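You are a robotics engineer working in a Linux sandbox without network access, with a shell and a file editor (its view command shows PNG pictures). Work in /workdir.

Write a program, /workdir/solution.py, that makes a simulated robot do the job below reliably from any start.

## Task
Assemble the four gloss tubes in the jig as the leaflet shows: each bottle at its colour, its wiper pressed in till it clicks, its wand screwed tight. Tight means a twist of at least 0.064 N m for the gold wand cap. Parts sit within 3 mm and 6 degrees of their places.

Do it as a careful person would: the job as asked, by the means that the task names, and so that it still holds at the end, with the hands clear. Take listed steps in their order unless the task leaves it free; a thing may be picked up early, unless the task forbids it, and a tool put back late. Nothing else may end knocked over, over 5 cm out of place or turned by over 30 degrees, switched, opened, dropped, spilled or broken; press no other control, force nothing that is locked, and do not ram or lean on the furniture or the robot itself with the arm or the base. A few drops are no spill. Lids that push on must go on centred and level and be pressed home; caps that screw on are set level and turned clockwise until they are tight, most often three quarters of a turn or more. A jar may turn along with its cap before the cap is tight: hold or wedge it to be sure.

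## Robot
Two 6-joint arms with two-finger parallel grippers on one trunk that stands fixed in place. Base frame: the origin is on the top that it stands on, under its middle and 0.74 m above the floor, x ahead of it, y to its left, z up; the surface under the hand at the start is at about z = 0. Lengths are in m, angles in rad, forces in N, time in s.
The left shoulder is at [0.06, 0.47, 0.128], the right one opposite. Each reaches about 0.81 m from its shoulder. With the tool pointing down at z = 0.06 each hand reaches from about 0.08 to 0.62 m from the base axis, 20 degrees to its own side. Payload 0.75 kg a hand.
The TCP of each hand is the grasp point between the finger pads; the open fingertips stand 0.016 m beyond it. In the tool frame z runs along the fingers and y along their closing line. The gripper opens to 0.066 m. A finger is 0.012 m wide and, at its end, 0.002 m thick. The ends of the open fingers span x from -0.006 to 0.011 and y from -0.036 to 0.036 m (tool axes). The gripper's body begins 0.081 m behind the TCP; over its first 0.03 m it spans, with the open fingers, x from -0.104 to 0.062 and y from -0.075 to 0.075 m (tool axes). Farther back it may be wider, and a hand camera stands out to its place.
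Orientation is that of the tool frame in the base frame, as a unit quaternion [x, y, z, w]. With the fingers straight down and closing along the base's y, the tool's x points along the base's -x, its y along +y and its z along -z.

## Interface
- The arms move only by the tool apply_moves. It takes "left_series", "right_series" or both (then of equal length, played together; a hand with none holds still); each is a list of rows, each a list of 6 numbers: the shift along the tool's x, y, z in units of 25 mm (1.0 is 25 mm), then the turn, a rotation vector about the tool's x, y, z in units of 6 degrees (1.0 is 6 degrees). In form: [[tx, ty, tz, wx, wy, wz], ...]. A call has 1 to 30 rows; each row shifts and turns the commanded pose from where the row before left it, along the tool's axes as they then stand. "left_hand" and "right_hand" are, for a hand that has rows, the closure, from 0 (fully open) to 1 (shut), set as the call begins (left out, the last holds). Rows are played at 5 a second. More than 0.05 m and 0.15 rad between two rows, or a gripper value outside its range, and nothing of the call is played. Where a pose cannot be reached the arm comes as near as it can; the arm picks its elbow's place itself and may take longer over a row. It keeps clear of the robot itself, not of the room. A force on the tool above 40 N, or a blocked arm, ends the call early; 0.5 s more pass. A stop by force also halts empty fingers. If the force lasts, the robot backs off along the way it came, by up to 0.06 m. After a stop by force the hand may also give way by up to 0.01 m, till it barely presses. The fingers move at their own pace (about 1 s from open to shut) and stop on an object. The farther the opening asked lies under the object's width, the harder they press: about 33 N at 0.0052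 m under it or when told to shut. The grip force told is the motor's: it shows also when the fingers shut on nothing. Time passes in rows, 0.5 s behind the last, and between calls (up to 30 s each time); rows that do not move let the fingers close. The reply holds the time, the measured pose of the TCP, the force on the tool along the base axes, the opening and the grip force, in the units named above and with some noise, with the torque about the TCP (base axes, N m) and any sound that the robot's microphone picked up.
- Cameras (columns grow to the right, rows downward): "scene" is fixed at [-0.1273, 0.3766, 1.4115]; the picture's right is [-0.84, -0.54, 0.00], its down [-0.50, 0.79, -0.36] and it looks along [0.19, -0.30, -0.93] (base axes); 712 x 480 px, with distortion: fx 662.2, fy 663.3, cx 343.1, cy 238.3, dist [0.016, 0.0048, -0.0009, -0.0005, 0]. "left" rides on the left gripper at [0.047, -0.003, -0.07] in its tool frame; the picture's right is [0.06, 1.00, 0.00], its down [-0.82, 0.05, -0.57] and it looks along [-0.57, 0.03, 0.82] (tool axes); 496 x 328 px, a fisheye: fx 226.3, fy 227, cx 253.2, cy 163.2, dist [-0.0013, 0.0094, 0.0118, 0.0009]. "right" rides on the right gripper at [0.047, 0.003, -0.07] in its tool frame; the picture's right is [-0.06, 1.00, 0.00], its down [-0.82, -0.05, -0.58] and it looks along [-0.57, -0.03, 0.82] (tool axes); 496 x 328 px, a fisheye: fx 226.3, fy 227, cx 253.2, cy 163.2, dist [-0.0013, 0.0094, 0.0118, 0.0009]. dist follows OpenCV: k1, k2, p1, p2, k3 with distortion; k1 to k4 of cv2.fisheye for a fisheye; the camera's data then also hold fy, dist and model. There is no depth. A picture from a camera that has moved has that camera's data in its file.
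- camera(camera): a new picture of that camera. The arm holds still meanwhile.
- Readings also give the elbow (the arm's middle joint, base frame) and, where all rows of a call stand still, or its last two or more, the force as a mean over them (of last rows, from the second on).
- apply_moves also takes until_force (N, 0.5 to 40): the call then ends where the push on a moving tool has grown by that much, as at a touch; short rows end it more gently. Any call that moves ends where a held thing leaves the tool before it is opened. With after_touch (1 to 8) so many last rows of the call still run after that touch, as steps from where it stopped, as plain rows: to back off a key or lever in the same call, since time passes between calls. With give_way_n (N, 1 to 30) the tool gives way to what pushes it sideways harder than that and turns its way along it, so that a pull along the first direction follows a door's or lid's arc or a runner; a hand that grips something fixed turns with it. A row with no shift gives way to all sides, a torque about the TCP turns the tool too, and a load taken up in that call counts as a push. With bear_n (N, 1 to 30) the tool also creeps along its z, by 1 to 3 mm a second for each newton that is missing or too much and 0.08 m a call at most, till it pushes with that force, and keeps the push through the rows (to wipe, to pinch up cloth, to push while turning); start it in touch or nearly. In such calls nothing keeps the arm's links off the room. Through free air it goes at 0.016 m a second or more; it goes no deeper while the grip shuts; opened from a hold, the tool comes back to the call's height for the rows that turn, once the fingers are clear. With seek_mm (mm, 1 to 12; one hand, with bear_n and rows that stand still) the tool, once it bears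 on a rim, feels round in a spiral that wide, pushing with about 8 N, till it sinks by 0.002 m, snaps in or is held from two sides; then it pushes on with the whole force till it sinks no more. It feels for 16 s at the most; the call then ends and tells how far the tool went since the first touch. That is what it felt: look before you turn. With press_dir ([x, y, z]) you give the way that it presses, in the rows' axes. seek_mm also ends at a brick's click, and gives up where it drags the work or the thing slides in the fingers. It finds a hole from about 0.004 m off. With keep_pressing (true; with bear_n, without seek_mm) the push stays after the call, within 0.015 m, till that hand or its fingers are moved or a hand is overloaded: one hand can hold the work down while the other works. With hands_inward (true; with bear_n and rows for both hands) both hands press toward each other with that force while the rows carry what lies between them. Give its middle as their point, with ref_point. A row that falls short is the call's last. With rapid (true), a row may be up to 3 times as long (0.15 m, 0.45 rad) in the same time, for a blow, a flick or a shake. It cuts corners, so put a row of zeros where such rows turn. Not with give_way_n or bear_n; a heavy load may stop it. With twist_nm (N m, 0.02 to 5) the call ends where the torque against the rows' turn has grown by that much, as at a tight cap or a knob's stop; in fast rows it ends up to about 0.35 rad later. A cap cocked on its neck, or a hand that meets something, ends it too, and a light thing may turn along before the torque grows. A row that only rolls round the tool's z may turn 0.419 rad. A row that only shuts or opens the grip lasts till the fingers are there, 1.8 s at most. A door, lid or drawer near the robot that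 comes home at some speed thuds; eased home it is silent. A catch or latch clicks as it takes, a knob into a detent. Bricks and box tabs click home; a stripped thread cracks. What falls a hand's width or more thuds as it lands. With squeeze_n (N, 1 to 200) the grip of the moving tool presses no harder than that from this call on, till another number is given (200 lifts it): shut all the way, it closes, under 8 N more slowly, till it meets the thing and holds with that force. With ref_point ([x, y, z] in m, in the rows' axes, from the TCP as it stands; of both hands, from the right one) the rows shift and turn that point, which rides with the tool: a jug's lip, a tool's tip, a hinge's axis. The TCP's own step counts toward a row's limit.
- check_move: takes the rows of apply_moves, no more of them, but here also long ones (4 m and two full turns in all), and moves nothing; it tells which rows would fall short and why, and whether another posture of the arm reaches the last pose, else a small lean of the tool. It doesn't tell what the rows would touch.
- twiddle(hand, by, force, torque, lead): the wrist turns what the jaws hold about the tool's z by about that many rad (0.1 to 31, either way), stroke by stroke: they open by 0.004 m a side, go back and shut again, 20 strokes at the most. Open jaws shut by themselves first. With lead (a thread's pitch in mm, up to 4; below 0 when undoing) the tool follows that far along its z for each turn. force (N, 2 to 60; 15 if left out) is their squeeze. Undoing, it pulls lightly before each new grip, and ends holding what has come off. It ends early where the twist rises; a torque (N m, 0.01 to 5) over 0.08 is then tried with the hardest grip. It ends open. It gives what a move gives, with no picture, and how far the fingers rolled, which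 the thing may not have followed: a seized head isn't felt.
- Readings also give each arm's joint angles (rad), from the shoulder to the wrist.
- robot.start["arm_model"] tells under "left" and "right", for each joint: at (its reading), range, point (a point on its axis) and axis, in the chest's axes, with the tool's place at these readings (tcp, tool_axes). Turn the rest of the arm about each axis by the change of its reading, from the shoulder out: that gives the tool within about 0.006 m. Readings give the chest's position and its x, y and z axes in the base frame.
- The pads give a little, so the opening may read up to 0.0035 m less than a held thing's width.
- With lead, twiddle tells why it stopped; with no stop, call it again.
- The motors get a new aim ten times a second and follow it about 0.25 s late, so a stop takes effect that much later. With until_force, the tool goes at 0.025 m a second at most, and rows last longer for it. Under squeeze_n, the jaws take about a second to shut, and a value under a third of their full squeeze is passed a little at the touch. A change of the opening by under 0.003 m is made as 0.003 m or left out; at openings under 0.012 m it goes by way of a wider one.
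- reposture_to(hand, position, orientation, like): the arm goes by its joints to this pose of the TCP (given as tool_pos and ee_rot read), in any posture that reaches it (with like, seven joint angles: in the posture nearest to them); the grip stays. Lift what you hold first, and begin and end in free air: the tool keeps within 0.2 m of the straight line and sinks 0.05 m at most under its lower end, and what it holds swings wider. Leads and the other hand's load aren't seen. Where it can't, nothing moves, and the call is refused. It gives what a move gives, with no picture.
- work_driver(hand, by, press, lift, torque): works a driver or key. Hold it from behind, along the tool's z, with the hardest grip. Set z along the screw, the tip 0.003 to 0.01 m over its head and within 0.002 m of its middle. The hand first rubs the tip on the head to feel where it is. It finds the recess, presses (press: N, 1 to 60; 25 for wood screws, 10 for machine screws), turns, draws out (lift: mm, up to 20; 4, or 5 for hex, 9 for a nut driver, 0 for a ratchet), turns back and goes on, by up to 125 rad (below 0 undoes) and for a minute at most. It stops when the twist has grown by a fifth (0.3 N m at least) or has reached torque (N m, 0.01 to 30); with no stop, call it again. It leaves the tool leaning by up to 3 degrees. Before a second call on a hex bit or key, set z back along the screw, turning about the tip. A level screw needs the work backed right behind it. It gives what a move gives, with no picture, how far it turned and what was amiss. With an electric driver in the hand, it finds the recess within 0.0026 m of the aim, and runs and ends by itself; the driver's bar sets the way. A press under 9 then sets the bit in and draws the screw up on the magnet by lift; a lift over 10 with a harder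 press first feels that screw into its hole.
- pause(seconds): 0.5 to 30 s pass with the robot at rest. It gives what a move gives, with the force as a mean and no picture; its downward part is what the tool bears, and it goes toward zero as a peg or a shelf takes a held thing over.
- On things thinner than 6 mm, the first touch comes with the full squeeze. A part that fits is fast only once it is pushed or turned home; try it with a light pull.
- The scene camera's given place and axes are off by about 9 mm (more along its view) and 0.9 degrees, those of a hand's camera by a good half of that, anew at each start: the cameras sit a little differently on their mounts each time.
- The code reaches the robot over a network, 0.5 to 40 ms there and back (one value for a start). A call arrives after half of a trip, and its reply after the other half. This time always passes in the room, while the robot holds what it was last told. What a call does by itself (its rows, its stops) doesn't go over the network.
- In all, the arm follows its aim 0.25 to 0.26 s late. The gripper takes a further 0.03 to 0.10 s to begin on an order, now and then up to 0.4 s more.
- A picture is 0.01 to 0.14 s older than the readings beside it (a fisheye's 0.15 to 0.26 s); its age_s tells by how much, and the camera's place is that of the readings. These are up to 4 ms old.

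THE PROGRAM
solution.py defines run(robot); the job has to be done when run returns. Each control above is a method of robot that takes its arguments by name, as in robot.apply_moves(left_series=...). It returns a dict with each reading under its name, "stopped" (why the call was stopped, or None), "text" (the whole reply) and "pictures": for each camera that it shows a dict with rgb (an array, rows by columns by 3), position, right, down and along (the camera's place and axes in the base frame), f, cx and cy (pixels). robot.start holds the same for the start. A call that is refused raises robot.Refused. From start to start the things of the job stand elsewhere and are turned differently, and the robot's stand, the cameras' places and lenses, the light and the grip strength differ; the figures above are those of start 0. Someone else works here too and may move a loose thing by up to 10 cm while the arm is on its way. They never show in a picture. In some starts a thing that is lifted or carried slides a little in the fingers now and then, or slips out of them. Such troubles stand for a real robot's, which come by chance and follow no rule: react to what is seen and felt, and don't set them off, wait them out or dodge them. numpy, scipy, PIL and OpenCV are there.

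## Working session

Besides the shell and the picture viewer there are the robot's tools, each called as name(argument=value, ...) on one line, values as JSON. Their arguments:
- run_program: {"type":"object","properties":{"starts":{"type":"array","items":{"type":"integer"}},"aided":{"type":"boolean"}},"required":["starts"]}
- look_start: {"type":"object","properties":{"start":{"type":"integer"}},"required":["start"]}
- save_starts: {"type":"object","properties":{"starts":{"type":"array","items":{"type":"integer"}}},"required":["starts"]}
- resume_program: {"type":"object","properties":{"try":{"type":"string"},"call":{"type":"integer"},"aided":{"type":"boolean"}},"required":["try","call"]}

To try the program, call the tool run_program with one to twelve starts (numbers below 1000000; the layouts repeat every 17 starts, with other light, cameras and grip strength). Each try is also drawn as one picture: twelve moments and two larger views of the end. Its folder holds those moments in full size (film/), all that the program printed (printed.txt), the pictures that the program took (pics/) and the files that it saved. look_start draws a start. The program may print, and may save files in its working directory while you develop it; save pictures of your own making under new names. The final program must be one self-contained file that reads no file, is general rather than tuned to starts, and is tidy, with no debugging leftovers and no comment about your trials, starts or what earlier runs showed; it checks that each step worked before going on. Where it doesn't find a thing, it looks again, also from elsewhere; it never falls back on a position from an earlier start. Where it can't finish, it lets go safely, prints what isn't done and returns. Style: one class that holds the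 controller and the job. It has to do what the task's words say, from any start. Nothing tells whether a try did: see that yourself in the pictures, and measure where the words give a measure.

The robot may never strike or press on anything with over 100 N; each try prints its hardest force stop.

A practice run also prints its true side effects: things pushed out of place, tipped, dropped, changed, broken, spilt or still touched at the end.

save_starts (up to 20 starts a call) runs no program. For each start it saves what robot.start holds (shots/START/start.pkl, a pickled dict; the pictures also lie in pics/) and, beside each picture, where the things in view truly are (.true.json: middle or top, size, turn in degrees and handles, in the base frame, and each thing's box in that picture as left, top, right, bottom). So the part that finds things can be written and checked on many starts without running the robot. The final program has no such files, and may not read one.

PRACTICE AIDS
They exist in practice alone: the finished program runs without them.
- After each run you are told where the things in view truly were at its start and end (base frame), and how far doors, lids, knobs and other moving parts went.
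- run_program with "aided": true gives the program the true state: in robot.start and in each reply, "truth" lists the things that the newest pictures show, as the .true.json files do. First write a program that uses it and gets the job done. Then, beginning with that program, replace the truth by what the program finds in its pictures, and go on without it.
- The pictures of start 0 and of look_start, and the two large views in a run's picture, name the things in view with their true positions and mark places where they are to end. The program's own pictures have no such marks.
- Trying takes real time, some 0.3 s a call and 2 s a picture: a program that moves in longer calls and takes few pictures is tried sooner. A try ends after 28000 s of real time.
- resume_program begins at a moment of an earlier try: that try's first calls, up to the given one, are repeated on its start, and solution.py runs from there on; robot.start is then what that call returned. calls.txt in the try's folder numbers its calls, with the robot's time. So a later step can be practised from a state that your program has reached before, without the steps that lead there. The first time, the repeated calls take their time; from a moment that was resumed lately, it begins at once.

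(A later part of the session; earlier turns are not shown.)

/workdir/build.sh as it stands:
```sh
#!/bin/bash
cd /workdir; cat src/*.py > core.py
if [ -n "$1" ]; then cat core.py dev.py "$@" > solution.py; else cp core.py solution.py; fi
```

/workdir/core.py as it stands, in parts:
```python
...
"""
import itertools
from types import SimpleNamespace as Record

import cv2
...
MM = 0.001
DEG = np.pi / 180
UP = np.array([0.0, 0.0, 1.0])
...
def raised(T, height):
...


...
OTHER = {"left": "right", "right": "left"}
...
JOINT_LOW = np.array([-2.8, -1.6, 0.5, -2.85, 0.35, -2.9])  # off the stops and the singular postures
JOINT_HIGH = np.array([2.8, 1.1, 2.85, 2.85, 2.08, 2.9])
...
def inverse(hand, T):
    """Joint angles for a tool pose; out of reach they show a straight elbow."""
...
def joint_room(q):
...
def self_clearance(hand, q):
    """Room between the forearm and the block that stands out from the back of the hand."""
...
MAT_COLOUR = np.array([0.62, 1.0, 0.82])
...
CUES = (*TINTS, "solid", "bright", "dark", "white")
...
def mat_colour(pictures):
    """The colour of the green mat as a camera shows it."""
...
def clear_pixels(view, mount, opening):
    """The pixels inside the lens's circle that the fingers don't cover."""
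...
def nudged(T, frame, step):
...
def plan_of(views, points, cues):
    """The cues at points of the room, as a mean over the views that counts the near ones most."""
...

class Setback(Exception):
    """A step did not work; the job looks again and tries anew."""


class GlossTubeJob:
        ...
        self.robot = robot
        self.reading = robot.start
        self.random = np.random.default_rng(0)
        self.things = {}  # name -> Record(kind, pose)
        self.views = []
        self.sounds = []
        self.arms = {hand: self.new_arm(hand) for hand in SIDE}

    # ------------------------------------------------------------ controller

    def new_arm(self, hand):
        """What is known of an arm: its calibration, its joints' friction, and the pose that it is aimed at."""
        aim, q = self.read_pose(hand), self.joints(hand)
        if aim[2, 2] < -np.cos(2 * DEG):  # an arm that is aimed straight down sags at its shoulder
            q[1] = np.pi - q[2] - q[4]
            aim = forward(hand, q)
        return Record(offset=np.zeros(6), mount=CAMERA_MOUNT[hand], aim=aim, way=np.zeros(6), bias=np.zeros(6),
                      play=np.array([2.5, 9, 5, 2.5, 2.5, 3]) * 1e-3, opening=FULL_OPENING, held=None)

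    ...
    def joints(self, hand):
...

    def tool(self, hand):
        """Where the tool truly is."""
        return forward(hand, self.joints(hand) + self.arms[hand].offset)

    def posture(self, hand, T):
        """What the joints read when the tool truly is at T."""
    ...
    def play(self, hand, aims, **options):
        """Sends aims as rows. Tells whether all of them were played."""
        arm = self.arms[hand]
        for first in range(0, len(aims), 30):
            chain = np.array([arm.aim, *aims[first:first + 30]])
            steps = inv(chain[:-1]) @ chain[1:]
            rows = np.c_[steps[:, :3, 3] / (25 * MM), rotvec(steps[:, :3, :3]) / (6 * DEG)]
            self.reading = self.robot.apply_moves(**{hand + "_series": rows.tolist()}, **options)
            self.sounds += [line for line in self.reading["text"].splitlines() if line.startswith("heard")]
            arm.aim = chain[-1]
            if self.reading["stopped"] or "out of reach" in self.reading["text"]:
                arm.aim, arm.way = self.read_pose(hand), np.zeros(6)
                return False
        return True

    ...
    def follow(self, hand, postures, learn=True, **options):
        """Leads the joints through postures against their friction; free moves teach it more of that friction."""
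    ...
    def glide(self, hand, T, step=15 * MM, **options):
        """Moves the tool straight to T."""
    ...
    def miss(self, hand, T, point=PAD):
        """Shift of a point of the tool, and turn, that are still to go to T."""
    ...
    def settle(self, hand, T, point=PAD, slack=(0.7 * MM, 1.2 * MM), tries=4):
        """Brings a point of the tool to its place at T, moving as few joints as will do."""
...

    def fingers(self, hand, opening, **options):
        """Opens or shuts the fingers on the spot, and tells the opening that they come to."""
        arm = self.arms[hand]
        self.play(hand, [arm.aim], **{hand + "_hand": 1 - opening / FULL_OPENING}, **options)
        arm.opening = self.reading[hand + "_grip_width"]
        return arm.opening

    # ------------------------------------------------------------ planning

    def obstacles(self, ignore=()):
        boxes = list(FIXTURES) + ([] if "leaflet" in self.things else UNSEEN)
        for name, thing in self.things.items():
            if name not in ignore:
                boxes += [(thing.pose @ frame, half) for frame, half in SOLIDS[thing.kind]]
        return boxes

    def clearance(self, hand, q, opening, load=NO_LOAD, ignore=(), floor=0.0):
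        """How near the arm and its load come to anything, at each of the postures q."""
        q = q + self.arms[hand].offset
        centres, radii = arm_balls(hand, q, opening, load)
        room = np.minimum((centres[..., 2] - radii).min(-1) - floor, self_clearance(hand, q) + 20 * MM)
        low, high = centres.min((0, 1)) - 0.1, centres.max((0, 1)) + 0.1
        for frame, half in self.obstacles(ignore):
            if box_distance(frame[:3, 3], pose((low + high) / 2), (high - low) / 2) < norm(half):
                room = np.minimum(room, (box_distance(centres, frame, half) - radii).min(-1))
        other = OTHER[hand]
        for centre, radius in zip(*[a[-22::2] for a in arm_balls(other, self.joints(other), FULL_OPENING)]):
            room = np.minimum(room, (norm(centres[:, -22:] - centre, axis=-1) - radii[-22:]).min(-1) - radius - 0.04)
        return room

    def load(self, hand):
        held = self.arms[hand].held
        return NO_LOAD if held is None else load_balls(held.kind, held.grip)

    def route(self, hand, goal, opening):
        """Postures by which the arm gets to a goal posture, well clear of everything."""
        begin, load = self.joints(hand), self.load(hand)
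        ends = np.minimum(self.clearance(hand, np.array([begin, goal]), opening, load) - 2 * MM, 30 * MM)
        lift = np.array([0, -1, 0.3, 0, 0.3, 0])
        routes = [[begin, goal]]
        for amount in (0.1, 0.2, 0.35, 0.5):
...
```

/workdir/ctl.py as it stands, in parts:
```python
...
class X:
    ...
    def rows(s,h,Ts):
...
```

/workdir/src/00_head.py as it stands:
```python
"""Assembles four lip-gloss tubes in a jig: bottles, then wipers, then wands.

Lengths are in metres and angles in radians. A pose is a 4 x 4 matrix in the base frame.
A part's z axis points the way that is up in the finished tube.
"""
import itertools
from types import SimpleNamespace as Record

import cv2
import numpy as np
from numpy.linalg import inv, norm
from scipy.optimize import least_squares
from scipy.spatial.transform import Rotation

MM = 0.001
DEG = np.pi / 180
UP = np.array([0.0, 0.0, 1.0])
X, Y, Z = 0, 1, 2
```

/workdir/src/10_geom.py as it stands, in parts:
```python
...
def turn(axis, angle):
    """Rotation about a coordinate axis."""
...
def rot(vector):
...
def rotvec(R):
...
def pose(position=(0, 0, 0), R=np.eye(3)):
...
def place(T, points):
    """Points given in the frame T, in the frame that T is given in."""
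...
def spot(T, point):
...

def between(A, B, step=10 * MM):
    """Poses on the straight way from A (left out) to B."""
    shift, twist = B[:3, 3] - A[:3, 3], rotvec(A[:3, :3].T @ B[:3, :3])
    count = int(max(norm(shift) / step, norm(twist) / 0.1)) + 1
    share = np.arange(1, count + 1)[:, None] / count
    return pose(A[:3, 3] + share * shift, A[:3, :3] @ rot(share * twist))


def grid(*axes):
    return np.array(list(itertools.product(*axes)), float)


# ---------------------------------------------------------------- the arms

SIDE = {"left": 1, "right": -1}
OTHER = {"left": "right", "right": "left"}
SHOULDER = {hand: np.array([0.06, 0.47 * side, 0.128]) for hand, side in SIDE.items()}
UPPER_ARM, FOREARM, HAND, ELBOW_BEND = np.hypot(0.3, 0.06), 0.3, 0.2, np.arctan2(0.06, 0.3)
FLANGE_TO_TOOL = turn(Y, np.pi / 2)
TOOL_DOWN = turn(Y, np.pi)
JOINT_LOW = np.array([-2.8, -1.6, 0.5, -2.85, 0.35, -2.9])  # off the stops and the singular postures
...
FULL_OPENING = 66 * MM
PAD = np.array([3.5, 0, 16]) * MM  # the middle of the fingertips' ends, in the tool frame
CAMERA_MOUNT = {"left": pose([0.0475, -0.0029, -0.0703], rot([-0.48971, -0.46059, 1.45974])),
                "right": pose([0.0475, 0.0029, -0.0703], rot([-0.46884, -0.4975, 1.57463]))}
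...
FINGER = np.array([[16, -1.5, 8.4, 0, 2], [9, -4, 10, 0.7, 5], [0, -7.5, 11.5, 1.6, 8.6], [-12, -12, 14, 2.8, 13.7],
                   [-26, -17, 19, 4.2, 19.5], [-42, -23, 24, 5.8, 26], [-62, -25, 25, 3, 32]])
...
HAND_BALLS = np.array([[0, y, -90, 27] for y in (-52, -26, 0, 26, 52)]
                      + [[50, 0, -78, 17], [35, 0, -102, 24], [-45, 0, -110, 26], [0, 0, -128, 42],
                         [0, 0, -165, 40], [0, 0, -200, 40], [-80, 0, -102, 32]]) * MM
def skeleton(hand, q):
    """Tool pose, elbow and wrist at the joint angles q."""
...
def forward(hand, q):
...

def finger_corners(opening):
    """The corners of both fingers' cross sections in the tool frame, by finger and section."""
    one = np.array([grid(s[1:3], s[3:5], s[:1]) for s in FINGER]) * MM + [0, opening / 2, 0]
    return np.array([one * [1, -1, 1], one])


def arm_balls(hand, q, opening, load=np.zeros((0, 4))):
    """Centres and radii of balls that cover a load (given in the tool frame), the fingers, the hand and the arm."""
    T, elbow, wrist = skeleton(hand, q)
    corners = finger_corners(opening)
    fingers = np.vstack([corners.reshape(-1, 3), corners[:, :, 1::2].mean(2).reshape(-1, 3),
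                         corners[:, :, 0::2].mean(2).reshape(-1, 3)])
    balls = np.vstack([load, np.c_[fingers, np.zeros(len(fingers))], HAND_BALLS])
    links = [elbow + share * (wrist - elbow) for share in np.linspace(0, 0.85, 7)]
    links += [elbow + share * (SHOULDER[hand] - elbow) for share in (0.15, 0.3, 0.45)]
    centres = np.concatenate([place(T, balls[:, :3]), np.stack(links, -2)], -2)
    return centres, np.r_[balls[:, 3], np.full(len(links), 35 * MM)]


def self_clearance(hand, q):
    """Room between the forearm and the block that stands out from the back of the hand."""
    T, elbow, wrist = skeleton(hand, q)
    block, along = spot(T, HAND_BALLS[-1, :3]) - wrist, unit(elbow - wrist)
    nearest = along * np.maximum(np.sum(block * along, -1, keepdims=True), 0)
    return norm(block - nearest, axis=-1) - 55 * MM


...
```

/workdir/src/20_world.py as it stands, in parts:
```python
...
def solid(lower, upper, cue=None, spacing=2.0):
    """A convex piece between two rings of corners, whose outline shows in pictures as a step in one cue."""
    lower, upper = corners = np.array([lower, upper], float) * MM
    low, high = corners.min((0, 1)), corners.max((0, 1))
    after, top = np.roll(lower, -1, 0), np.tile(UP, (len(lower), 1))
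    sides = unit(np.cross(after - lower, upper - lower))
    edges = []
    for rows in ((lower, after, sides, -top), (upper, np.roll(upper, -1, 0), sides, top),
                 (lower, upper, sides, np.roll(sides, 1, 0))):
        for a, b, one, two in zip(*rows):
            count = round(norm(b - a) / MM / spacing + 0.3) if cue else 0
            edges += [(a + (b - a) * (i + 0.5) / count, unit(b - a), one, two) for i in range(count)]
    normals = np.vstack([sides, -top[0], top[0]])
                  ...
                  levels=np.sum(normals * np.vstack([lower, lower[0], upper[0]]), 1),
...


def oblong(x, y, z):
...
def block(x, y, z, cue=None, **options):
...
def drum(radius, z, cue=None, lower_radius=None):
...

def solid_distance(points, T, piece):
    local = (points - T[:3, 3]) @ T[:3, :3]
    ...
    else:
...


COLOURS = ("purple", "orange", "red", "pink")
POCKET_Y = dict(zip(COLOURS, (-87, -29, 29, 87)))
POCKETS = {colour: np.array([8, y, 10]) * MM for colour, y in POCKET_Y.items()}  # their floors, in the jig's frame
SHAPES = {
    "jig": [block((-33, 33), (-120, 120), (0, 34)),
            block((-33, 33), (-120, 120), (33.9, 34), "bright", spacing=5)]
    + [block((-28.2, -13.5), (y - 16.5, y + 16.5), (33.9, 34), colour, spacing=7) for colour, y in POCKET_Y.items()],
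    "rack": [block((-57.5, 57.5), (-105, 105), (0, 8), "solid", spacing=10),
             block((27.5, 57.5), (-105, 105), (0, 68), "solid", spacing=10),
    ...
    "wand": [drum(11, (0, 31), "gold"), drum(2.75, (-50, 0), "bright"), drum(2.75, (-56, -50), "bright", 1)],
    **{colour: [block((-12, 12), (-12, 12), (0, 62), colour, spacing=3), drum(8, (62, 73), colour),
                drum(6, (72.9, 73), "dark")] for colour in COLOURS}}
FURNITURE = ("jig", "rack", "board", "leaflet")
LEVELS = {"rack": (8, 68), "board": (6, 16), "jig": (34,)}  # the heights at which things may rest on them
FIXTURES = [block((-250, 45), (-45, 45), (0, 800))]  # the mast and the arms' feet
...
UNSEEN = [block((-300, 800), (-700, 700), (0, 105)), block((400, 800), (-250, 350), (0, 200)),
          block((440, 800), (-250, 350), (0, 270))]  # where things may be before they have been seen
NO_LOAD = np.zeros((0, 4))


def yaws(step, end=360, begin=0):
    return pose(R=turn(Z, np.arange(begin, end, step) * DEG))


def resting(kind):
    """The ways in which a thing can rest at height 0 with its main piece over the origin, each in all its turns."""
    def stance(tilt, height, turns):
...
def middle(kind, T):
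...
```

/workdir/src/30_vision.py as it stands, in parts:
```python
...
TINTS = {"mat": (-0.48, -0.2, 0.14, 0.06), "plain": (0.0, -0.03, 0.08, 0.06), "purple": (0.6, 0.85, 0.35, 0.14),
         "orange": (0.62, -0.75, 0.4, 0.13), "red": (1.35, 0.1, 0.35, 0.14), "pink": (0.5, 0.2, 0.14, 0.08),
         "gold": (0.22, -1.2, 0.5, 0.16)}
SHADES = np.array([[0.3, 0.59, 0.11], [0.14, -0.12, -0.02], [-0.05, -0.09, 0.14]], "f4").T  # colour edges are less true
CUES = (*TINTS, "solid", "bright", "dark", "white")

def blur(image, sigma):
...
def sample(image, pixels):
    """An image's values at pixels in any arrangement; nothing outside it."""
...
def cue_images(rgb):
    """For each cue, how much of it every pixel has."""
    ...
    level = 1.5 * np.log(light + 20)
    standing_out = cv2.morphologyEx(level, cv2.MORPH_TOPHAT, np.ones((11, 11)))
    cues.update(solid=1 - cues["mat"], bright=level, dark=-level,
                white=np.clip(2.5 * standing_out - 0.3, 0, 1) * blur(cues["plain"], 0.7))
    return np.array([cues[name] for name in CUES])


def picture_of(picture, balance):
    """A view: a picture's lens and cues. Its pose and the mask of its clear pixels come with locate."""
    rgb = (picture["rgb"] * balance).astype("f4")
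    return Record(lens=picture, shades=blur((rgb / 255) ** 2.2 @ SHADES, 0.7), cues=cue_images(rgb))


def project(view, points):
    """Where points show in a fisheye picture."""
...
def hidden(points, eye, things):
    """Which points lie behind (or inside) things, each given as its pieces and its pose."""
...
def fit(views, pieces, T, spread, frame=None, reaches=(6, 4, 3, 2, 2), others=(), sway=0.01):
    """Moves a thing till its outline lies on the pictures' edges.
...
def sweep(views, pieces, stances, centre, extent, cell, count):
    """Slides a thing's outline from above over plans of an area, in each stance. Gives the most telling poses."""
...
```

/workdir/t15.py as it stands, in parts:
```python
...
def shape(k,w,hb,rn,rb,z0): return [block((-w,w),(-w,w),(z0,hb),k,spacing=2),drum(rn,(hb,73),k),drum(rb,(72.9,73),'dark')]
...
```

```bash
cd /workdir; cp -r src src_old; python3 - <<'EOF'
import re
p='src/10_geom.py'; s=open(p).read()
a=s.index('def finger_corners'); b=s.index('def self_clearance')
s=s[:a]+'''def finger_corners(opening):
    """The corners of both fingers' cross sections in the tool frame, by finger and section."""
    one = np.array([grid(s[1:3], s[3:5], s[:1]) for s in FINGER]) * MM + [0, opening / 2, 0]
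    return np.array([one * [1, -1, 1], one])


def finger_points(opening):
    """Points all over both fingers."""
    corners = finger_corners(opening)
    rings = np.concatenate([corners, (corners[:, :, :2] + corners[:, :, 2:]) / 2], 2)
    return np.concatenate([rings, (rings[:, 1:] + rings[:, :-1]) / 2], 1).reshape(-1, 3)


def arm_balls(hand, q, balls):
    """Centres and radii of balls that cover the hand and the arm, after those given in the tool frame."""
    T, elbow, wrist = skeleton(hand, q)
    balls = np.vstack([balls, HAND_BALLS])
    links = [elbow + share * (wrist - elbow) for share in np.linspace(0, 0.85, 7)]
    links += [elbow + share * (SHOULDER[hand] - elbow) for share in (0.15, 0.3, 0.45)]
    centres = np.concatenate([place(T, balls[:, :3]), np.stack(links, -2)], -2)
    return centres, np.r_[balls[:, 3], np.full(len(links), 35 * MM)]


'''+s[b:]
s=s.replace('''def between(A, B''','''def levelled(T):
    """A pose as it would be flat on the mat."""
    return pose(T[:3, 3] * [1, 1, 0], turn(Z, np.arctan2(T[1, 0], T[0, 0])))


def between(A, B''')
s=s.replace('''def grid(*axes):
    return np.array(list(itertools.product(*axes)), float)
''','''def grid(*axes):
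    return np.array(list(itertools.product(*axes)), float)


def yaws(step, end=360, begin=0):
    return pose(R=turn(Z, np.arange(begin, end, step) * DEG))


def root(matrix):
    values, vectors = np.linalg.eigh(matrix)
    return (vectors * np.sqrt(np.maximum(values, 0))).T
''')
open(p,'w').write(s)

p='src/20_world.py'; s=open(p).read()
s=s.replace('''def yaws(step, end=360, begin=0):
    return pose(R=turn(Z, np.arange(begin, end, step) * DEG))


''','')
a=s.index('def solid_distance'); b=s.index('COLOURS = ')
s=s[:a]+'''def moved(pieces, shift):
    return [Record(cue=piece.cue, edges=piece.edges + np.outer([1, 0, 0, 0], shift), normals=piece.normals, round=piece.round,
                   levels=piece.levels + piece.normals @ shift, middle=piece.middle + shift, half=piece.half)
            for piece in pieces]


def distance(points, pieces, T):
    """How far points are from a thing."""
    local, gaps = (points - T[:3, 3]) @ T[:3, :3], []
    for piece in pieces:
        if piece.round:
            x, y, z = np.moveaxis(local - piece.middle, -1, 0)
            outside = np.stack([np.hypot(x, y), np.abs(z)], -1) - piece.half[1:]
        else:
            outside = local @ piece.normals.T - piece.levels
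        gaps.append(norm(np.maximum(outside, 0), axis=-1) + np.minimum(outside.max(-1), 0))
    return np.min(gaps, 0)


def balls_around(pieces, T):
    """Balls (centre, radius) that cover a slender thing."""
    balls = np.array([[*(piece.middle + share * piece.half * UP), norm(piece.half[:1 if piece.round else 2])]
                      for piece in pieces for share in (-1, 0, 1)])
    return np.c_[place(T, balls[:, :3]), balls[:, 3]]


'''+s[b:]
s=s.replace('''[block((-12, 12), (-12, 12), (0, 62), colour, spacing=3), drum(8, (62, 73), colour),
                drum(6, (72.9, 73), "dark")]''','''[block((-11.8, 11.8), (-11.8, 11.8), (0, 62), colour, spacing=3), drum(7.9, (62, 73), colour),
                drum(6.15, (72.9, 73), "dark")]''')
s=s.replace('NO_LOAD = np.zeros((0, 4))\n','''AREA = np.array([[-0.1, -0.58], [0.66, 0.58]])  # the corners of the part of the mat that the arms work over
''')
s+='''

def pad_pieces(opening):
    """The parts of the fingers whose outline the hand's camera sees."""
    def ring(side, z, x_low, x_high, *y):
        return oblong((x_low, x_high), sorted(side * (np.array(y) + opening / 2 / MM)), z)

    sections = (((-12, -11.75, 13.95, 2.8, 13.7), (16, -1.5, 8.4, 0, 2)), ((-40, -22, 0, 5.6, 14), (-12, -11.75, 5, 2.8, 9)))
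    return [solid(ring(side, *lower), ring(side, *upper), "dark") for lower, upper in sections for side in (1, -1)]


# ---------------------------------------------------------------- how the parts are handled

EMPTY, BOTTLE_IN, WIPER_IN, WIPER_HOME, WAND_IN, TIGHT = range(6)  # the stages of a tube
TO_DO = ("its bottle is not in the jig", "it has no wiper", "its wiper has not clicked home", "it has no wand",
         "its wand is not screwed tight")
WIPER_TOP, CAP_TOP, PITCH = 12.5 * MM, 31 * MM, 3 * MM


def parts_of(colour, stage):
    """The parts of a tube at a stage, with their heights over the pocket's floor."""
    parts = [(colour, 0), ("wiper", (63 if stage == WIPER_IN else 62) * MM), ("wand", (69 if stage == WAND_IN else 63) * MM)]
    return parts[:(0, 1, 2, 2, 3, 3)[stage]]


def holds(leans, heights, depth, width, openings, cost=0.0):
    """Ways to take a part: the fingers lean against its axis, which they meet at a height and reach past by a depth."""
    return [Record(tool=pose(height * MM * UP, turn(Y, lean * DEG) @ TOOL_DOWN) @ pose(depth * MM * UP - PAD), cost=cost,
                   point=PAD - depth * MM * UP, width=width * MM, opening=opening * MM)
            for lean in leans for height in heights for opening in openings]


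# For each kind: its holds, the step of its symmetry, its squeeze, its lowest point, how far the fingers must rise to be
# clear of it, and its heights over its seat where it enters, where it is tried, and where it is let go.
HANDLING = {
    "wiper": Record(holds=holds((0, 15, 30), [11.9], 5, 16, (32, 25)) + holds((50, 62), [11.9], 4, 16, (32, 25), 0.3)
                    + holds((125, 140), [5.5], 2, 12, (30,), 1),
                    step=15, squeeze=15, foot=0, clear=15 * MM, entry=10 * MM, trial=8 * MM, end=2 * MM),
    "wand": Record(holds=holds((0, 50, 62, 74, 86), [16], 6, 22, (38, 29)) + holds((50, 62, 80), (9, 23), 6, 22, (36, 29), 0.5)
                   + holds((62, 90), (-9, -18), 3, 5.5, (15,), 2),
                   step=15, squeeze=200, foot=-56 * MM, clear=28 * MM, entry=62 * MM, trial=45 * MM, end=-1 * MM),
    **dict.fromkeys(COLOURS, Record(
        holds=holds((0, 15, 30), [55], 7, 24, (44, 34)) + holds((45, 60, 80), [51], 7, 24, (44, 34), 0.3),
        step=90, squeeze=200, foot=0, clear=35 * MM, entry=24 * MM, trial=13 * MM, end=-3 * MM))}
'''
open(p,'w').write(s)

p='src/30_vision.py'; s=open(p).read()
s=s.replace('CUES = (*TINTS, "solid", "bright", "dark", "white")','CUES = (*COLOURS, "gold", "solid", "bright", "dark")')
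s=s.replace('''    standing_out = cv2.morphologyEx(level, cv2.MORPH_TOPHAT, np.ones((11, 11)))
    cues.update(solid=1 - cues["mat"], bright=level, dark=-level,
                white=np.clip(2.5 * standing_out - 0.3, 0, 1) * blur(cues["plain"], 0.7))
''','''    cues.update(solid=1 - cues["mat"], bright=level, dark=-level)
''')
s=s.replace('''    """A view: a picture's lens and cues. Its pose and the mask of its clear pixels come with locate."""
    rgb = (picture["rgb"] * balance).astype("f4")
    return Record(lens=picture, shades=blur((rgb / 255) ** 2.2 @ SHADES, 0.7), cues=cue_images(rgb))
''','''    """A picture's lens, its shades in linear light, and its cues."""
    rgb = (picture["rgb"] * balance).astype("f4")
    return dict(lens=picture, shades=blur((rgb / 255) ** 2.2 @ SHADES, 0.7), cues=cue_images(rgb))
''')
s+='''

def best_views(views, pieces, T, others, count=5):
    """The views that show a thing best."""
    points = place(T, np.vstack([piece.edges[::7, 0] for piece in pieces]))
    worth = [np.mean(sample(view.clear, project(view, points)) * ~hidden(points, view.pose[:3, 3], others))
             / norm(view.pose[:3, 3] - T[:3, 3]) ** 2 for view in views]
    return [views[i] for i in np.argsort(worth)[::-1][:count] if worth[i] > 0]


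def best_fit(views, pieces, starts, spread, point, **options):
    """The best of the fits from several first guesses, each turning about a point of the thing."""
    return max((fit(views, pieces, T, spread, pose(spot(T, point)), **options) for T in starts), key=lambda found: found.share)


def fit_mount(hand, views):
    """Where a camera sits on its hand, from the open fingers, which stay put while the background changes."""
    rgb = np.percentile([view.lens["rgb"] for view in views], 80, axis=0)
    view = Record(**picture_of({**views[0].lens, "rgb": rgb}, 1), pose=CAMERA_MOUNT[hand], clear=np.ones(rgb.shape[:2], "f4"))
    pieces, spread = pad_pieces(FULL_OPENING), np.array([5 * MM] * 3 + [0.35 * DEG] * 3)
    found = max((fit([view], pieces, pose(shift), spread, view.pose, (12, 8, 5, 3, 2, 2))
                 for shift in grid(*[(-6 * MM, 0, 6 * MM)] * 3)), key=lambda found: found.share)
    return Record(pose=inv(found.pose) @ view.pose, weight=root(found.known + np.diag(spread ** -2)), share=found.share)


def sight_jig(view, centre, extent):
    """The jig as a single picture shows it to its camera, or None."""
    for _, T in sweep([view], SHAPES["jig"], yaws(5), centre, extent, 6 * MM, 1):
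        found = fit([view], SHAPES["jig"], T, [15 * MM] * 3 + [4 * DEG] * 3, reaches=(10, 7, 5, 3, 2, 2))
        if found.share > 0.7 and found.shown > 100:
            doubt = inv(found.known + np.eye(6)) + np.diag([0.3 * MM] * 3 + [0.1 * DEG] * 3) ** 2
            return Record(hand=view.hand, joints=view.joints, camera=view.pose, pose=found.pose, weight=root(inv(doubt)),
                          worth=found.share * found.shown)
    return None


def adjust(sightings, mounts):
    """The joints' offsets, the cameras' mounts and the jig's pose that agree best with all sightings of the jig.

    Also tells for each hand how many of its sightings agree with them.
    """
    def unpack(x):
        arms = {hand: (y[:6], mounts[hand].pose @ pose(y[6:9], rot(y[9:]))) for hand, y in zip(SIDE, x[3:].reshape(2, 12))}
        return arms, pose([x[0], x[1], 0], turn(Z, x[2]))

    def misses(x):
        (arms, jig), rows = unpack(x), []
        for seen in sightings:
            offset, mount = arms[seen.hand]
            T = seen.camera @ inv(forward(seen.hand, seen.joints + offset) @ mount) @ jig
            rows.append(seen.weight @ np.r_[T[:3, 3] - seen.pose[:3, 3], rotvec(T[:3, :3] @ seen.pose[:3, :3].T)])
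        for hand, y in zip(SIDE, x[3:].reshape(2, 12)):
            rows += [y[:6] / [0.02, 0.02, 0.02, 0.06, 0.03, 0.06], mounts[hand].weight @ y[6:]]
        return np.concatenate(rows)

    T = max(sightings, key=lambda seen: seen.worth).pose
    result = least_squares(misses, np.r_[T[:2, 3], np.arctan2(T[1, 0], T[0, 0]), np.zeros(24)], loss="soft_l1", x_scale=0.01)
    agreeing = [seen.hand for seen, miss in zip(sightings, result.fun.reshape(-1, 6)) if norm(miss) < 7]
    return *unpack(result.x), {hand: agreeing.count(hand) for hand in SIDE}
'''
open(p,'w').write(s)
EOF
python3 --version; python3 -c "import numpy,scipy,cv2;print(numpy.__version__,scipy.__version__,cv2.__version__)"
python3 - <<'EOF'
import re
for f in ('viz/o1.txt','viz/o2.txt'):
    for line in open('/workdir/'+f):
        kind='wiper' if 'wiper' in line else 'wand' if 'wand' in line else 'bottle'
        t=[float(b)*float(a)**.5 for a,b,c in re.findall(r'([\d.]+)/([\d.]+)([(X])',line) if c=='(']
        x=[float(b)*float(a)**.5 for a,b,c in re.findall(r'([\d.]+)/([\d.]+)([(X])',line) if c=='X']
        t=sorted(t)[::-1][:4]
        print(kind[:2],'%.2f/%.2f'%(min(t),max(x+[0])),end='  ' if kind!='wand' else '\n')
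EOF
```

```text
Python 3.13.15
2.3.5 1.16.1 4.12.0
bo 0.31/0.05  wi 0.39/0.15  wa 0.37/0.18
bo 0.26/0.05  wi 0.35/0.17  wa 0.24/0.13
bo 0.26/0.05  wi 0.32/0.17  wa 0.23/0.14
bo 0.27/0.05  wi 0.34/0.19  wa 0.30/0.15
bo 0.24/0.03  wi 0.26/0.17  wa 0.22/0.12
bo 0.12/0.00  wi 0.41/0.15  wa 0.34/0.13
bo 0.25/0.06  wi 0.32/0.17  wa 0.35/0.14
bo 0.26/0.05  wi 0.38/0.20  wa 0.33/0.17
bo 0.22/0.06  wi 0.26/0.15  wa 0.38/0.13
bo 0.27/0.04  wi 0.34/0.15  wa 0.36/0.15
bo 0.30/0.12  wi 0.31/0.15  wa 0.25/0.17
bo 0.25/0.09  wi 0.38/0.16  wa 0.30/0.11
bo 0.25/0.05  wi 0.33/0.19  wa 0.29/0.12
bo 0.27/0.04  wi 0.46/0.19  wa 0.24/0.12
bo 0.24/0.05  wi 0.37/0.15  wa 0.31/0.13
bo 0.18/0.07  wi 0.44/0.17  wa 0.34/0.14
bo 0.30/0.04  wi 0.38/0.14  wa 0.32/0.15
```

```bash
cd /workdir; python3 - <<'EOF'
p='src/20_world.py'; s=open(p).read()
s=s.replace('''holds=holds((0, 50, 62, 74, 86), [16], 6, 22, (38, 29)) + holds((50, 62, 80), (9, 23), 6, 22, (36, 29), 0.5)
                   + holds((62, 90), (-9, -18), 3, 5.5, (15,), 2),''','''holds=holds((0, 61, 70, 84), [16], 6, 22, (38, 29)) + holds((61, 78), (9, 23), 6, 22, (36, 29), 0.5)
                   + holds([48], [16], 6, 22, (36, 29), 1.5) + holds((62, 90), (-9, -18), 3, 5.5, (15,), 2),''')
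open(p,'w').write(s)
p='src/10_geom.py'; s=open(p).read()
s+='''

PARKED = {hand: inverse(hand, pose([0.27, 0.36 * side, 0.24], turn(Z, -0.5 * side) @ TOOL_DOWN)) for hand, side in SIDE.items()}
'''
open(p,'w').write(s)

p='src/50_motion.py'; s=open(p).read()
a=s.index('class Setback'); b=s.index('    # ------------------------------------------------------------ controller')
s='''

# ---------------------------------------------------------------- the job

SURVEY = np.array([(0.36, 0.44), (0.22, 0.47), (0.14, 0.37), (0, 0.36), (0.1, 0.24), (0.3, 0.29), (0.41, 0.21), (0.22, 0.12)])
# The left hand's views of the jig: distance, then slant, bearing and heading in degrees. The right hand's mirror them.
JIG_VIEWS = ((0.27, 0, 0, 0), (0.2, 25, 0, 0), (0.2, 25, 180, 20), (0.23, 30, 90, -90), (0.21, 15, 180, -170),
             (0.24, 48, 60, -100), (0.24, 48, 125, -50))
LIFT = np.array([0, 7, 25, 55, 85]) * MM  # heights over a grasp on the way down to it
LEAST_TWIST = 0.13  # N m beyond the wrist's friction, twice what counts as tight


class Setback(Exception):
    """A step did not work; the job looks again and tries anew."""


class GlossTubeJob:
    def __init__(self, robot):
        self.robot = robot
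        self.reading = robot.start
        self.random = np.random.default_rng(0)
        self.arms = {hand: self.new_arm(hand) for hand in SIDE}
        # The furniture and the loose parts. One that is not `seen` may have a pose that tells where it was lost.
        self.things = [Record(kind=kind, pieces=SHAPES[kind], pose=None, seen=False, doubts=0)
                       for kind in (*FURNITURE, *COLOURS, *["wiper", "wand"] * len(COLOURS))]
        self.jig = self.things[0]
        self.stages = dict.fromkeys(COLOURS, EMPTY)
        self.unseen = UNSEEN
        self.views = []
        self.clicks = 0
        self.tries = 0  # how often the present step has failed

'''+s[b:]
s=s.replace('''        return Record(offset=np.zeros(6), mount=CAMERA_MOUNT[hand], aim=aim, way=np.zeros(6), bias=np.zeros(6),
                      play=np.array([2.5, 9, 5, 2.5, 2.5, 3]) * 1e-3, opening=FULL_OPENING, held=None)''','''        return Record(offset=np.zeros(6), mount=CAMERA_MOUNT[hand], balance=1, aim=aim, way=np.zeros(6), bias=np.zeros(6),
                      play=np.array([2.5, 9, 5, 2.5, 2.5, 3]) * 1e-3, held=None)''')
s=s.replace('''    def tool(self, hand):''','''    def opening(self, hand):
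        return self.reading[hand + "_grip_width"]

    def tool(self, hand):''')
s=s.replace('''            self.sounds += [line for line in self.reading["text"].splitlines() if line.startswith("heard")]
''','''            self.clicks += len(re.findall("heard.*(snap|click)", self.reading["text"]))
''')
a=s.index('    def fingers(')
s=s[:a]+'''    def fingers(self, hand, opening, **options):
        """Opens or shuts the fingers on the spot."""
        self.play(hand, [self.arms[hand].aim], **{hand + "_hand": 1 - opening / FULL_OPENING}, **options)

    def roll(self, hand, angle, advance=0.0, **options):
        """Rolls the hand about the fingers' axis, clockwise as it sees it, while it advances along that axis."""
        shares = np.linspace(0, 1, int(abs(angle) / 0.4) + 2)[1:]
        return self.play(hand, self.arms[hand].aim @ pose(np.outer(shares * advance, UP), turn(Z, shares * angle)), **options)

    def rest(self):
        self.reading = self.robot.pause(seconds=0.5)

    # ------------------------------------------------------------ planning

    def known(self, *left_out):
        """The pieces and poses of the things whose places are known."""
        return [(thing.pieces, thing.pose) for thing in self.things
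                if thing.pose is not None and (thing.seen or thing.kind in FURNITURE) and not any(thing is t for t in left_out)]

    def clearance(self, hand, q, opening, ignore=None, floor=0.0, underway=False):
        """How near the arm comes to anything, up to 40 mm, at each of the postures q.

        When it is under way its load counts too, and the other arm where it stands instead of where it parks.
        """
        arm, other = self.arms[hand], OTHER[hand]
        balls = np.pad(finger_points(opening), ((0, 0), (0, 1)))
        if underway and arm.held:
            balls = np.vstack([balls_around(arm.held.pieces, arm.held.grip), balls])
        centres, radii = arm_balls(hand, q + arm.offset, balls)
        radii[len(balls):] += 5 * MM
        gaps = np.minimum(centres[..., 2] - radii - floor, 40 * MM)
        for pieces, T in self.known(ignore) + [([piece], np.eye(4)) for piece in FIXTURES + self.unseen]:
            ends = np.array([piece.middle + side * piece.half for piece in pieces for side in (-1, 1)])
            away = centres - spot(T, (ends.min(0) + ends.max(0)) / 2)
            near = np.einsum("...i,...i", away, away) < (norm(np.ptp(ends, axis=0)) / 2 + radii + gaps.min(1, keepdims=True)) ** 2
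            if near.any():
                gaps[near] = np.minimum(gaps[near], distance(centres[near], pieces, T) - radii[np.nonzero(near)[1]])
        others, sizes = arm_balls(other, self.joints(other) if underway else PARKED[other], [[0, 0, -0.02, 0.04]])
        apart = norm(centres[:, len(balls) - 1:, None] - others, axis=-1) - radii[len(balls) - 1:, None] - sizes - 25 * MM
        return np.min([gaps.min(1), apart.min((1, 2)), self_clearance(hand, q + arm.offset) + 20 * MM], 0)

    def route(self, hand, goal, opening):
        """Postures by which the arm gets to a goal posture, high over the mat and well clear of everything."""
        begin, held = self.joints(hand), self.arms[hand].held
        options = dict(opening=opening, floor=45 * MM, underway=True)
        ends = np.minimum(self.clearance(hand, np.array([begin, goal]), **options) - 2 * MM, 30 * MM)
        lift = np.array([0, -1, 0.3, 0, 0.3, 0])
        routes = [[begin, goal]]
        for amount in (0.1, 0.2, 0.35, 0.5):
            routes += [[begin, (begin + goal) / 2 + amount * lift, goal], [begin, begin + amount * lift, goal],
                       [begin, goal + amount * lift, goal], [begin, begin + amount * lift, goal + amount * lift, goal]]
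        for _ in range(200):
            amounts = self.random.uniform(0.1, 0.6, 2)
            halfway = (begin + goal) / 2 + self.random.normal(0, 0.45, 6) + amounts.mean() * lift
            routes.append([begin, begin + amounts[0] * lift / 2, halfway, goal + amounts[1] * lift / 2, goal])
        for corners in routes:
            corners = [begin, *(np.clip(q, JOINT_LOW, JOINT_HIGH) for q in corners[1:-1]), goal]
            path = np.vstack([np.linspace(a, b, int(np.abs(b - a).max() / 0.04) + 2) for a, b in zip(corners, corners[1:])])
            if held and held.kind in COLOURS:  # an open bottle stays about upright
                upright = (forward(hand, path) @ held.grip)[:, 2, 2]
                if upright.min() < min(upright[0], upright[-1]) - 0.3:
                    continue
            gone = np.abs(path[:, None] - [begin, goal]).max(-1)
            needed = np.minimum((ends + 0.06 * np.maximum(gone - 0.03, 0)).min(1), 30 * MM)
            if np.all(self.clearance(hand, path, **options) >= needed):
                return corners[1:]
        raise Setback("no free way for the %s arm" % hand)

    def travel(self, hand, goal, opening=None):
        """Goes to a posture through free air, easing in; empty fingers may change their opening on the way."""
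        options = {} if opening is None else {hand + "_hand": 1 - opening / FULL_OPENING}
        corners = [self.joints(hand)] + self.route(hand, goal, max(self.opening(hand), opening or 0))
        left = np.abs(goal - corners[-2]).max()
        easing = [goal + (corners[-2] - goal) * rest / left for rest in (0.05, 0.012) if left > 1.3 * rest]
        if not self.follow(hand, corners[1:-1] + easing + [goal], **options):
            raise Setback("the %s arm was stopped on its way" % hand)

    def park(self, hand):
        if np.abs(PARKED[hand] - self.joints(hand)).max() > 0.1:
            self.travel(hand, PARKED[hand])

    def viewpoint(self, hand, target, distance, slant=0.0, bearing=0.0, heading=None):
        """A free posture from which the camera sees a point from about this distance, slant and bearing."""
        outward = np.arctan2(*(np.asarray(target) - SHOULDER[hand])[1::-1])
        headings = outward + np.arange(-120, 121, 30) * DEG if heading is None else heading + np.arange(-30, 31, 15) * DEG
        yaw, lean_x, lean_y, scale = grid(headings, *[np.arange(-45, 46, 15) * DEG] * 2, (1, 0.8, 1.25)).T
        lean = rot(np.c_[lean_x, lean_y, 0 * yaw]) @ rot(slant * np.array([-np.sin(bearing), np.cos(bearing), 0]))
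        R = lean @ turn(Z, yaw) @ turn(Y, 12 * DEG) @ TOOL_DOWN  # puts the point above the fingers in the picture
        eyes = target + lean[:, :, 2] * distance * scale[:, None]
        q = self.posture(hand, pose(eyes - R @ self.arms[hand].mount[:3, 3], R))
        cost = (4 * np.hypot(lean_x, lean_y) + 3 * np.abs(np.log(scale)) + 0.4 * np.abs(q - self.joints(hand)).max(1)
                + (0.3 if heading is None else 1.5) * np.abs(yaw - np.mean(headings)))
        order = [i for i in np.argsort(cost) if joint_room(q[i]) > 0][:200]
        if order:
            free = self.clearance(hand, q[order], FULL_OPENING, floor=60 * MM, underway=True) > 20 * MM
            if free.any():
                return q[order[np.argmax(free)]]
        return None

    def approaches(self, hand, tools, rises, opening, ignore=None, stay=0.1):
        """How awkward it is to come straight down to each of some tool poses; infinite where it can't be done."""
        q = self.posture(hand, raised(tools[:, None], rises))
        room, lean = joint_room(q).min(1), np.arccos(np.clip(-tools[:, 2, 2], -1, 1))
        cost = lean ** 2 + 3 * np.abs(tools[:, 2, 1]) + np.exp(-room / 0.12) + stay * np.abs(q[:, -1] - self.joints(hand)).max(1)
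        able = (room > 0) & (lean < 75 * DEG) & (np.ptp(q, axis=1).max(1) < 1)
        cost[~able] = np.inf
        if able.any():
            gaps = self.clearance(hand, q[able].reshape(-1, 6), opening, ignore).reshape(-1, len(rises))
            cost[able] += np.where(gaps.min(1) > 0.5 * MM, 5 * np.exp(-gaps[:, 1:].min(1) / (4 * MM)), np.inf)
            tips = place(tools, finger_corners(opening)[:, 0].reshape(-1, 3))
            low = np.isfinite(cost) & (tips[..., 2].min(1) < 10 * MM)
            if low.any():  # keep the fingertips off whatever else lies on the mat
                cost[low] += 2 * np.nan_to_num(plan_of(self.views, tips[low].astype("f4"), ["solid"])["solid"]).mean(1)
        return Record(cost=cost, tools=tools, tops=q[:, -1])

    def choices(self, hand, kind, T, rises, **options):
        """For each hold of a part at T, the approaches to it from all round its axis."""
        way = HANDLING[kind]
        return [self.approaches(hand, T @ yaws(way.step) @ hold.tool, rises, hold.opening, **options) for hold in way.holds]

    def best_grasp(self, hand, kind, takes, leaves):
        """The hold and the approach that suit both ends of a move best; after a failure, chance has a say."""
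        grasps = []
        for hold, take, leave in zip(HANDLING[kind].holds, takes, leaves):
            cost = take.cost + np.min(leave.cost + 0.1 * np.abs(take.tops[:, None] - leave.tops).max(-1), 1)
            cost += hold.cost + self.random.uniform(0, 0.4 * self.tries, len(cost))
            i = np.argmin(cost)
            grasps.append(Record(cost=cost[i], hand=hand, hold=hold, tool=take.tools[i], top=take.tops[i], leaves=leaves))
        return min(grasps, key=lambda grasp: grasp.cost)

    def free_spots(self, near):
        """Some spots of bare mat with room around them, the nearest to a point first."""
        spots = grid(np.arange(0.1, 0.43, 0.02), np.arange(-0.38, 0.39, 0.02), [0])
        disc = grid(*[np.arange(-0.048, 0.05, 0.008)] * 2, [0])
        clutter = plan_of(self.views, (spots[:, None] + disc[norm(disc, axis=1) < 0.05]).astype("f4"), ["solid"])["solid"]
        room = np.min([distance(spots, pieces, T) for pieces, T in self.known() + [(FIXTURES, np.eye(4))]], 0)
        cost = norm(spots - near, axis=1) - 2 * np.minimum(room, 0.1) + 4 * np.nan_to_num(clutter, nan=1).mean(1)
        chosen = []
        for i in np.argsort(cost):
            if room[i] > 0.055 and all(norm(spots[i] - other) > 0.08 for other in chosen):
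                chosen.append(spots[i])
        return chosen[:8]

    def resting_places(self, kind, near):
        """Poses in which a part can be set down on the mat, to be taken again."""
        stances = resting(kind)
        stances = [*stances[0][::15], *(stances[1][::6] if kind == "wiper" else [])]
        return [pose(free) @ stance for free in self.free_spots(near) for stance in stances]
'''
open(p,'w').write(s)
p='src/00_head.py'; s=open(p).read()
s=s.replace('import itertools\n','import itertools\nimport re\n'); open(p,'w').write(s)
EOF
cat > src/60_seeing.py <<'EOF'

    # ------------------------------------------------------------ seeing

    def look(self, hand):
        """Takes a picture with a hand's camera, once the hand has come to rest."""
        self.rest()
        view = Record(hand=hand, joints=self.joints(hand), opening=self.opening(hand),
                      lens=self.robot.camera(camera=hand)["pictures"][hand])
        self.develop(view)
        return view

    def develop(self, view):
        arm = self.arms[view.hand]
        view.tool = forward(view.hand, view.joints + arm.offset)
        vars(view).update(picture_of(view.lens, arm.balance), pose=view.tool @ arm.mount)
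        view.clear = clear_pixels(view, arm.mount, view.opening)

    def tour(self, hand, stations):
        """Takes pictures from those viewpoints that the hand can get to."""
        self.park(OTHER[hand])
        views = []
        for station in stations:
            goal = self.viewpoint(hand, *station)
            if goal is not None:
                with contextlib.suppress(Setback):
                    self.travel(hand, goal, None if self.arms[hand].held else FULL_OPENING)
                    views.append(self.look(hand))
        return views

    def survey(self, hand, scatter=0.0):
        """Pictures of a hand's half of the mat."""
        targets = SURVEY * [1, SIDE[hand]] + self.random.uniform(-scatter, scatter, SURVEY.shape)
        return self.tour(hand, [(np.r_[target, 0], 0.29) for target in targets])

    def calibrate(self, scatter):
        """Surveys the mat, and finds from the fingers and the jig where the hands and their cameras truly are."""
        views, mounts = [], {}
        for hand, arm in self.arms.items():
            own = self.survey(hand, scatter)
            if len(own) < 4:
                raise Setback("the %s hand can't get to its viewpoints" % hand)
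            mounts[hand] = fit_mount(hand, own)
            arm.mount, arm.balance = mounts[hand].pose, MAT_COLOUR / mat_colour([view.lens for view in own])
            for view in own:
                self.develop(view)
            views += own
        sightings = list(filter(None, (sight_jig(view, [0.27, 0], (0.22, 0.25)) for view in views)))
        if not sightings:
            raise Setback("the jig is not in sight")
        jig = levelled(max(sightings, key=lambda seen: seen.worth).pose)
        for hand in reversed(SIDE):
            side = SIDE[hand]
            own = self.tour(hand, [(spot(jig, [0, 0.03 * side, 0.034]), reach, slant * DEG, side * bearing * DEG, side * heading * DEG)
                                   for reach, slant, bearing, heading in JIG_VIEWS])
            sightings += filter(None, (sight_jig(view, jig[:3, 3], (0.14, 0.14)) for view in own))
            views += own
        arms, jig, agreeing = adjust(sightings, mounts)
        if min(agreeing.values()) < 4 or sum(agreeing.values()) < 0.7 * len(sightings):
            raise Setback("the pictures of the jig don't agree")
        for hand, arm in self.arms.items():
            arm.offset, arm.mount = arms[hand]
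        for view in views:
            self.develop(view)
        self.views, self.jig.pose, self.jig.seen = views, jig, True

    def search(self, views, thing, area):
        """Places where something like a thing shows within an area, the most convincing first."""
        large, places = thing.kind in FURNITURE, []
        furniture = [other for other in self.things if other.seen and other.kind in FURNITURE]
        others = [(other.pieces, other.pose) for other in furniture]
        levels = [(0, area)]
        for other in [] if large else furniture:
            half = np.abs(other.pose[:2, :2]) @ other.pieces[0].half[:2] + 10 * MM
            corners = np.clip(other.pose[:2, 3] + [-half, half], *area)
            levels += [(level * MM, corners) for level in LEVELS.get(other.kind, ()) if np.ptp(corners, axis=0).min() > 0]
        cell = (6 if large else 2 if thing.kind == "wiper" else 2.5) * MM
        spread = np.array([10, 10, 1, 0.5, 0.5, 5] if large else [4, 4, 2, 5, 5, 10]) * MM_DEG
        for (level, corners), stances in itertools.product(levels, resting(thing.kind)):
            stances = raised(stances, level)
            if min(spot(stances[0], piece.middle)[2] for piece in thing.pieces) < 0:
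                continue
            count = 4 if level or thing.kind in COLOURS else 10
            for score, T in sweep(views, SHAPES[thing.kind], stances, corners.mean(0), np.ptp(corners, axis=0) / 2, cell, count):
                centre, best = middle(thing.kind, T), best_views(views, thing.pieces, T, others)
                if best and all(distance(centre, *other) > 2 * MM for other in others):
                    found = fit(best, thing.pieces, T, spread, pose(centre), (8, 5, 3, 2) if large else (4, 3, 2), others, sway=1)
                    places.append(Record(pose=supported(thing.kind, found.pose, T), worth=found.share * np.sqrt(score)))
        return sorted(places, key=lambda found: -found.worth)

    def take_stock(self, views, area=AREA):
        """Searches an area for all the things whose places aren't known."""
        for kind in SHAPES:
            missing = [thing for thing in self.things if thing.kind == kind and not thing.seen]
            least = (0.2 if kind in ("wiper", "wand") else 0.1) * 0.85 ** self.tries
            for found in self.search(views, missing[0], area) if missing else []:
                centre = middle(kind, found.pose)
                taken = any(distance(centre, other.pieces, other.pose) < 3 * MM for other in self.things if other.seen)
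                if missing and found.worth > least and not taken:
                    thing = min(missing, key=lambda thing: 1 if thing.pose is None else norm(thing.pose[:3, 3] - centre))
                    thing.pose, thing.seen = found.pose, True
                    missing = [other for other in missing if not other.seen]

    def look_everywhere(self):
        self.views = [view for hand in SIDE for view in self.survey(hand, 0.03)]
        self.take_stock(self.views)

    def look_for_lost(self):
        """Looks around the places where things have gone missing."""
        for thing in self.things:
            if not thing.seen and thing.pose is not None:
                centre = middle(thing.kind, thing.pose) * [1, 1, 0]
                hand = min(SIDE, key=lambda hand: norm(centre - SHOULDER[hand]) + 0.3 * bool(self.arms[hand].held))
                bearings = (np.array([0, 120, 240]) + self.random.uniform(0, 120)) * DEG
                views = self.tour(hand, [(centre + 0.04 * turn(Z, way)[:, 0], 0.25, 14 * DEG, way) for way in bearings])
                self.views = self.views[-30:] + views
                self.take_stock(views, centre[:2] + np.array([[-0.16], [0.16]]))
                if not thing.seen and thing.kind in FURNITURE:
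                    self.look_everywhere()
                if not thing.seen:
                    thing.pose = None

    def lose(self, thing):
        thing.seen = False
        thing.doubts += 1
        raise Setback("the %s is not where it was" % NAMES[thing.kind])

    def in_view(self, view, *left_out):
        """What may hide a thing in a view."""
        held = self.arms[view.hand].held
        return self.known(*left_out) + ([(held.pieces, view.tool @ held.grip)] if held else [])

    def see_again(self, view, thing, shifts=(-5 * MM, 0, 5 * MM)):
        """Measures a thing's place anew in a close view. Tells whether it is there."""
        lying = abs(thing.pose[2, 2]) < 0.7
        spread = np.array([4, 4, 1.2, 2.5, 2.5, 6] if lying else [4, 4, 0.7, 0.5, 0.5, 6]) * MM_DEG
        found = best_fit([view], thing.pieces, pose(grid(shifts, shifts, [0])) @ thing.pose, spread, thing.pieces[0].middle,
                         reaches=(8, 5, 3, 2, 2), others=self.in_view(view, thing))
        there = found.share > 0.42 * 0.8 ** thing.doubts
        if there:
            thing.pose = found.pose
        return there

    def see_surroundings(self, view, thing):
        """Measures anew the things around a part that is to be taken, so that the fingers can keep clear of them."""
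        centre = middle(thing.kind, thing.pose)
        for other in self.things:
            if other.seen and other is not thing and distance(centre, other.pieces, other.pose) < 50 * MM:
                if other.kind in FURNITURE:
                    found = fit([view], other.pieces, other.pose, np.array([4, 4, 0.3, 0.1, 0.1, 1]) * MM_DEG,
                                pose(centre), (8, 5, 3, 2), self.in_view(view, other))
                    other.pose = found.pose if found.share > 0.4 else other.pose
                else:
                    self.see_again(view, other, (0,))

    def see_in_hand(self, view):
        """Measures how a part sits between the fingers, where it may have slid or swung."""
        held = self.arms[view.hand].held
        self.feel_held(view.hand)
        frame, spread = view.tool @ pose(held.hold.point), np.array([2, 0.7, 2, 1, 4, 1.5]) * MM_DEG
        best = None
        for x, z, swing in sorted(grid((0, -5, 5), (0, -5, 5), (0, -12, 12, -28, 28)), key=lambda start: norm(start / [5, 5, 12])):
            T = nudged(view.tool @ held.grip, frame, np.array([x, 0, z, 0, swing, 0]) * MM_DEG)
            found = fit([view], held.pieces, T, spread, frame, (8, 5, 3, 2, 2))
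            if best is None or found.share > best.share + 0.06:
                best = found
            if best.share > 0.6:
                break
        if best.share > 0.3:
            held.grip = inv(view.tool) @ best.pose

    def see_tube(self, view, colour):
        """Measures the jig and one of its tubes in a close view. Gives the pose of that tube's foot."""
        starts = pose(grid((0, -7 * MM, 7 * MM), (0, -7 * MM, 7 * MM), [0])) @ levelled(self.jig.pose)
        found = best_fit([view], self.jig.pieces, starts, np.array([6, 6, 1.5, 0.5, 0.5, 2]) * MM_DEG, POCKETS[colour] + 24 * MM * UP,
                         reaches=(10, 7, 5, 3, 2, 2), others=self.in_view(view, self.jig))
        if found.share < 0.42 * 0.8 ** self.tries:
            self.lose(self.jig)
        self.jig.pose = found.pose
        foot, pieces = self.foot(colour), assembled(parts_of(colour, self.stages[colour]))
        if pieces:
            found = fit([view], pieces, foot, np.array([0.5, 0.5, 0.2, 0.4, 0.4, 1]) * MM_DEG, None, (3, 2, 2), self.in_view(view))
            foot = found.pose
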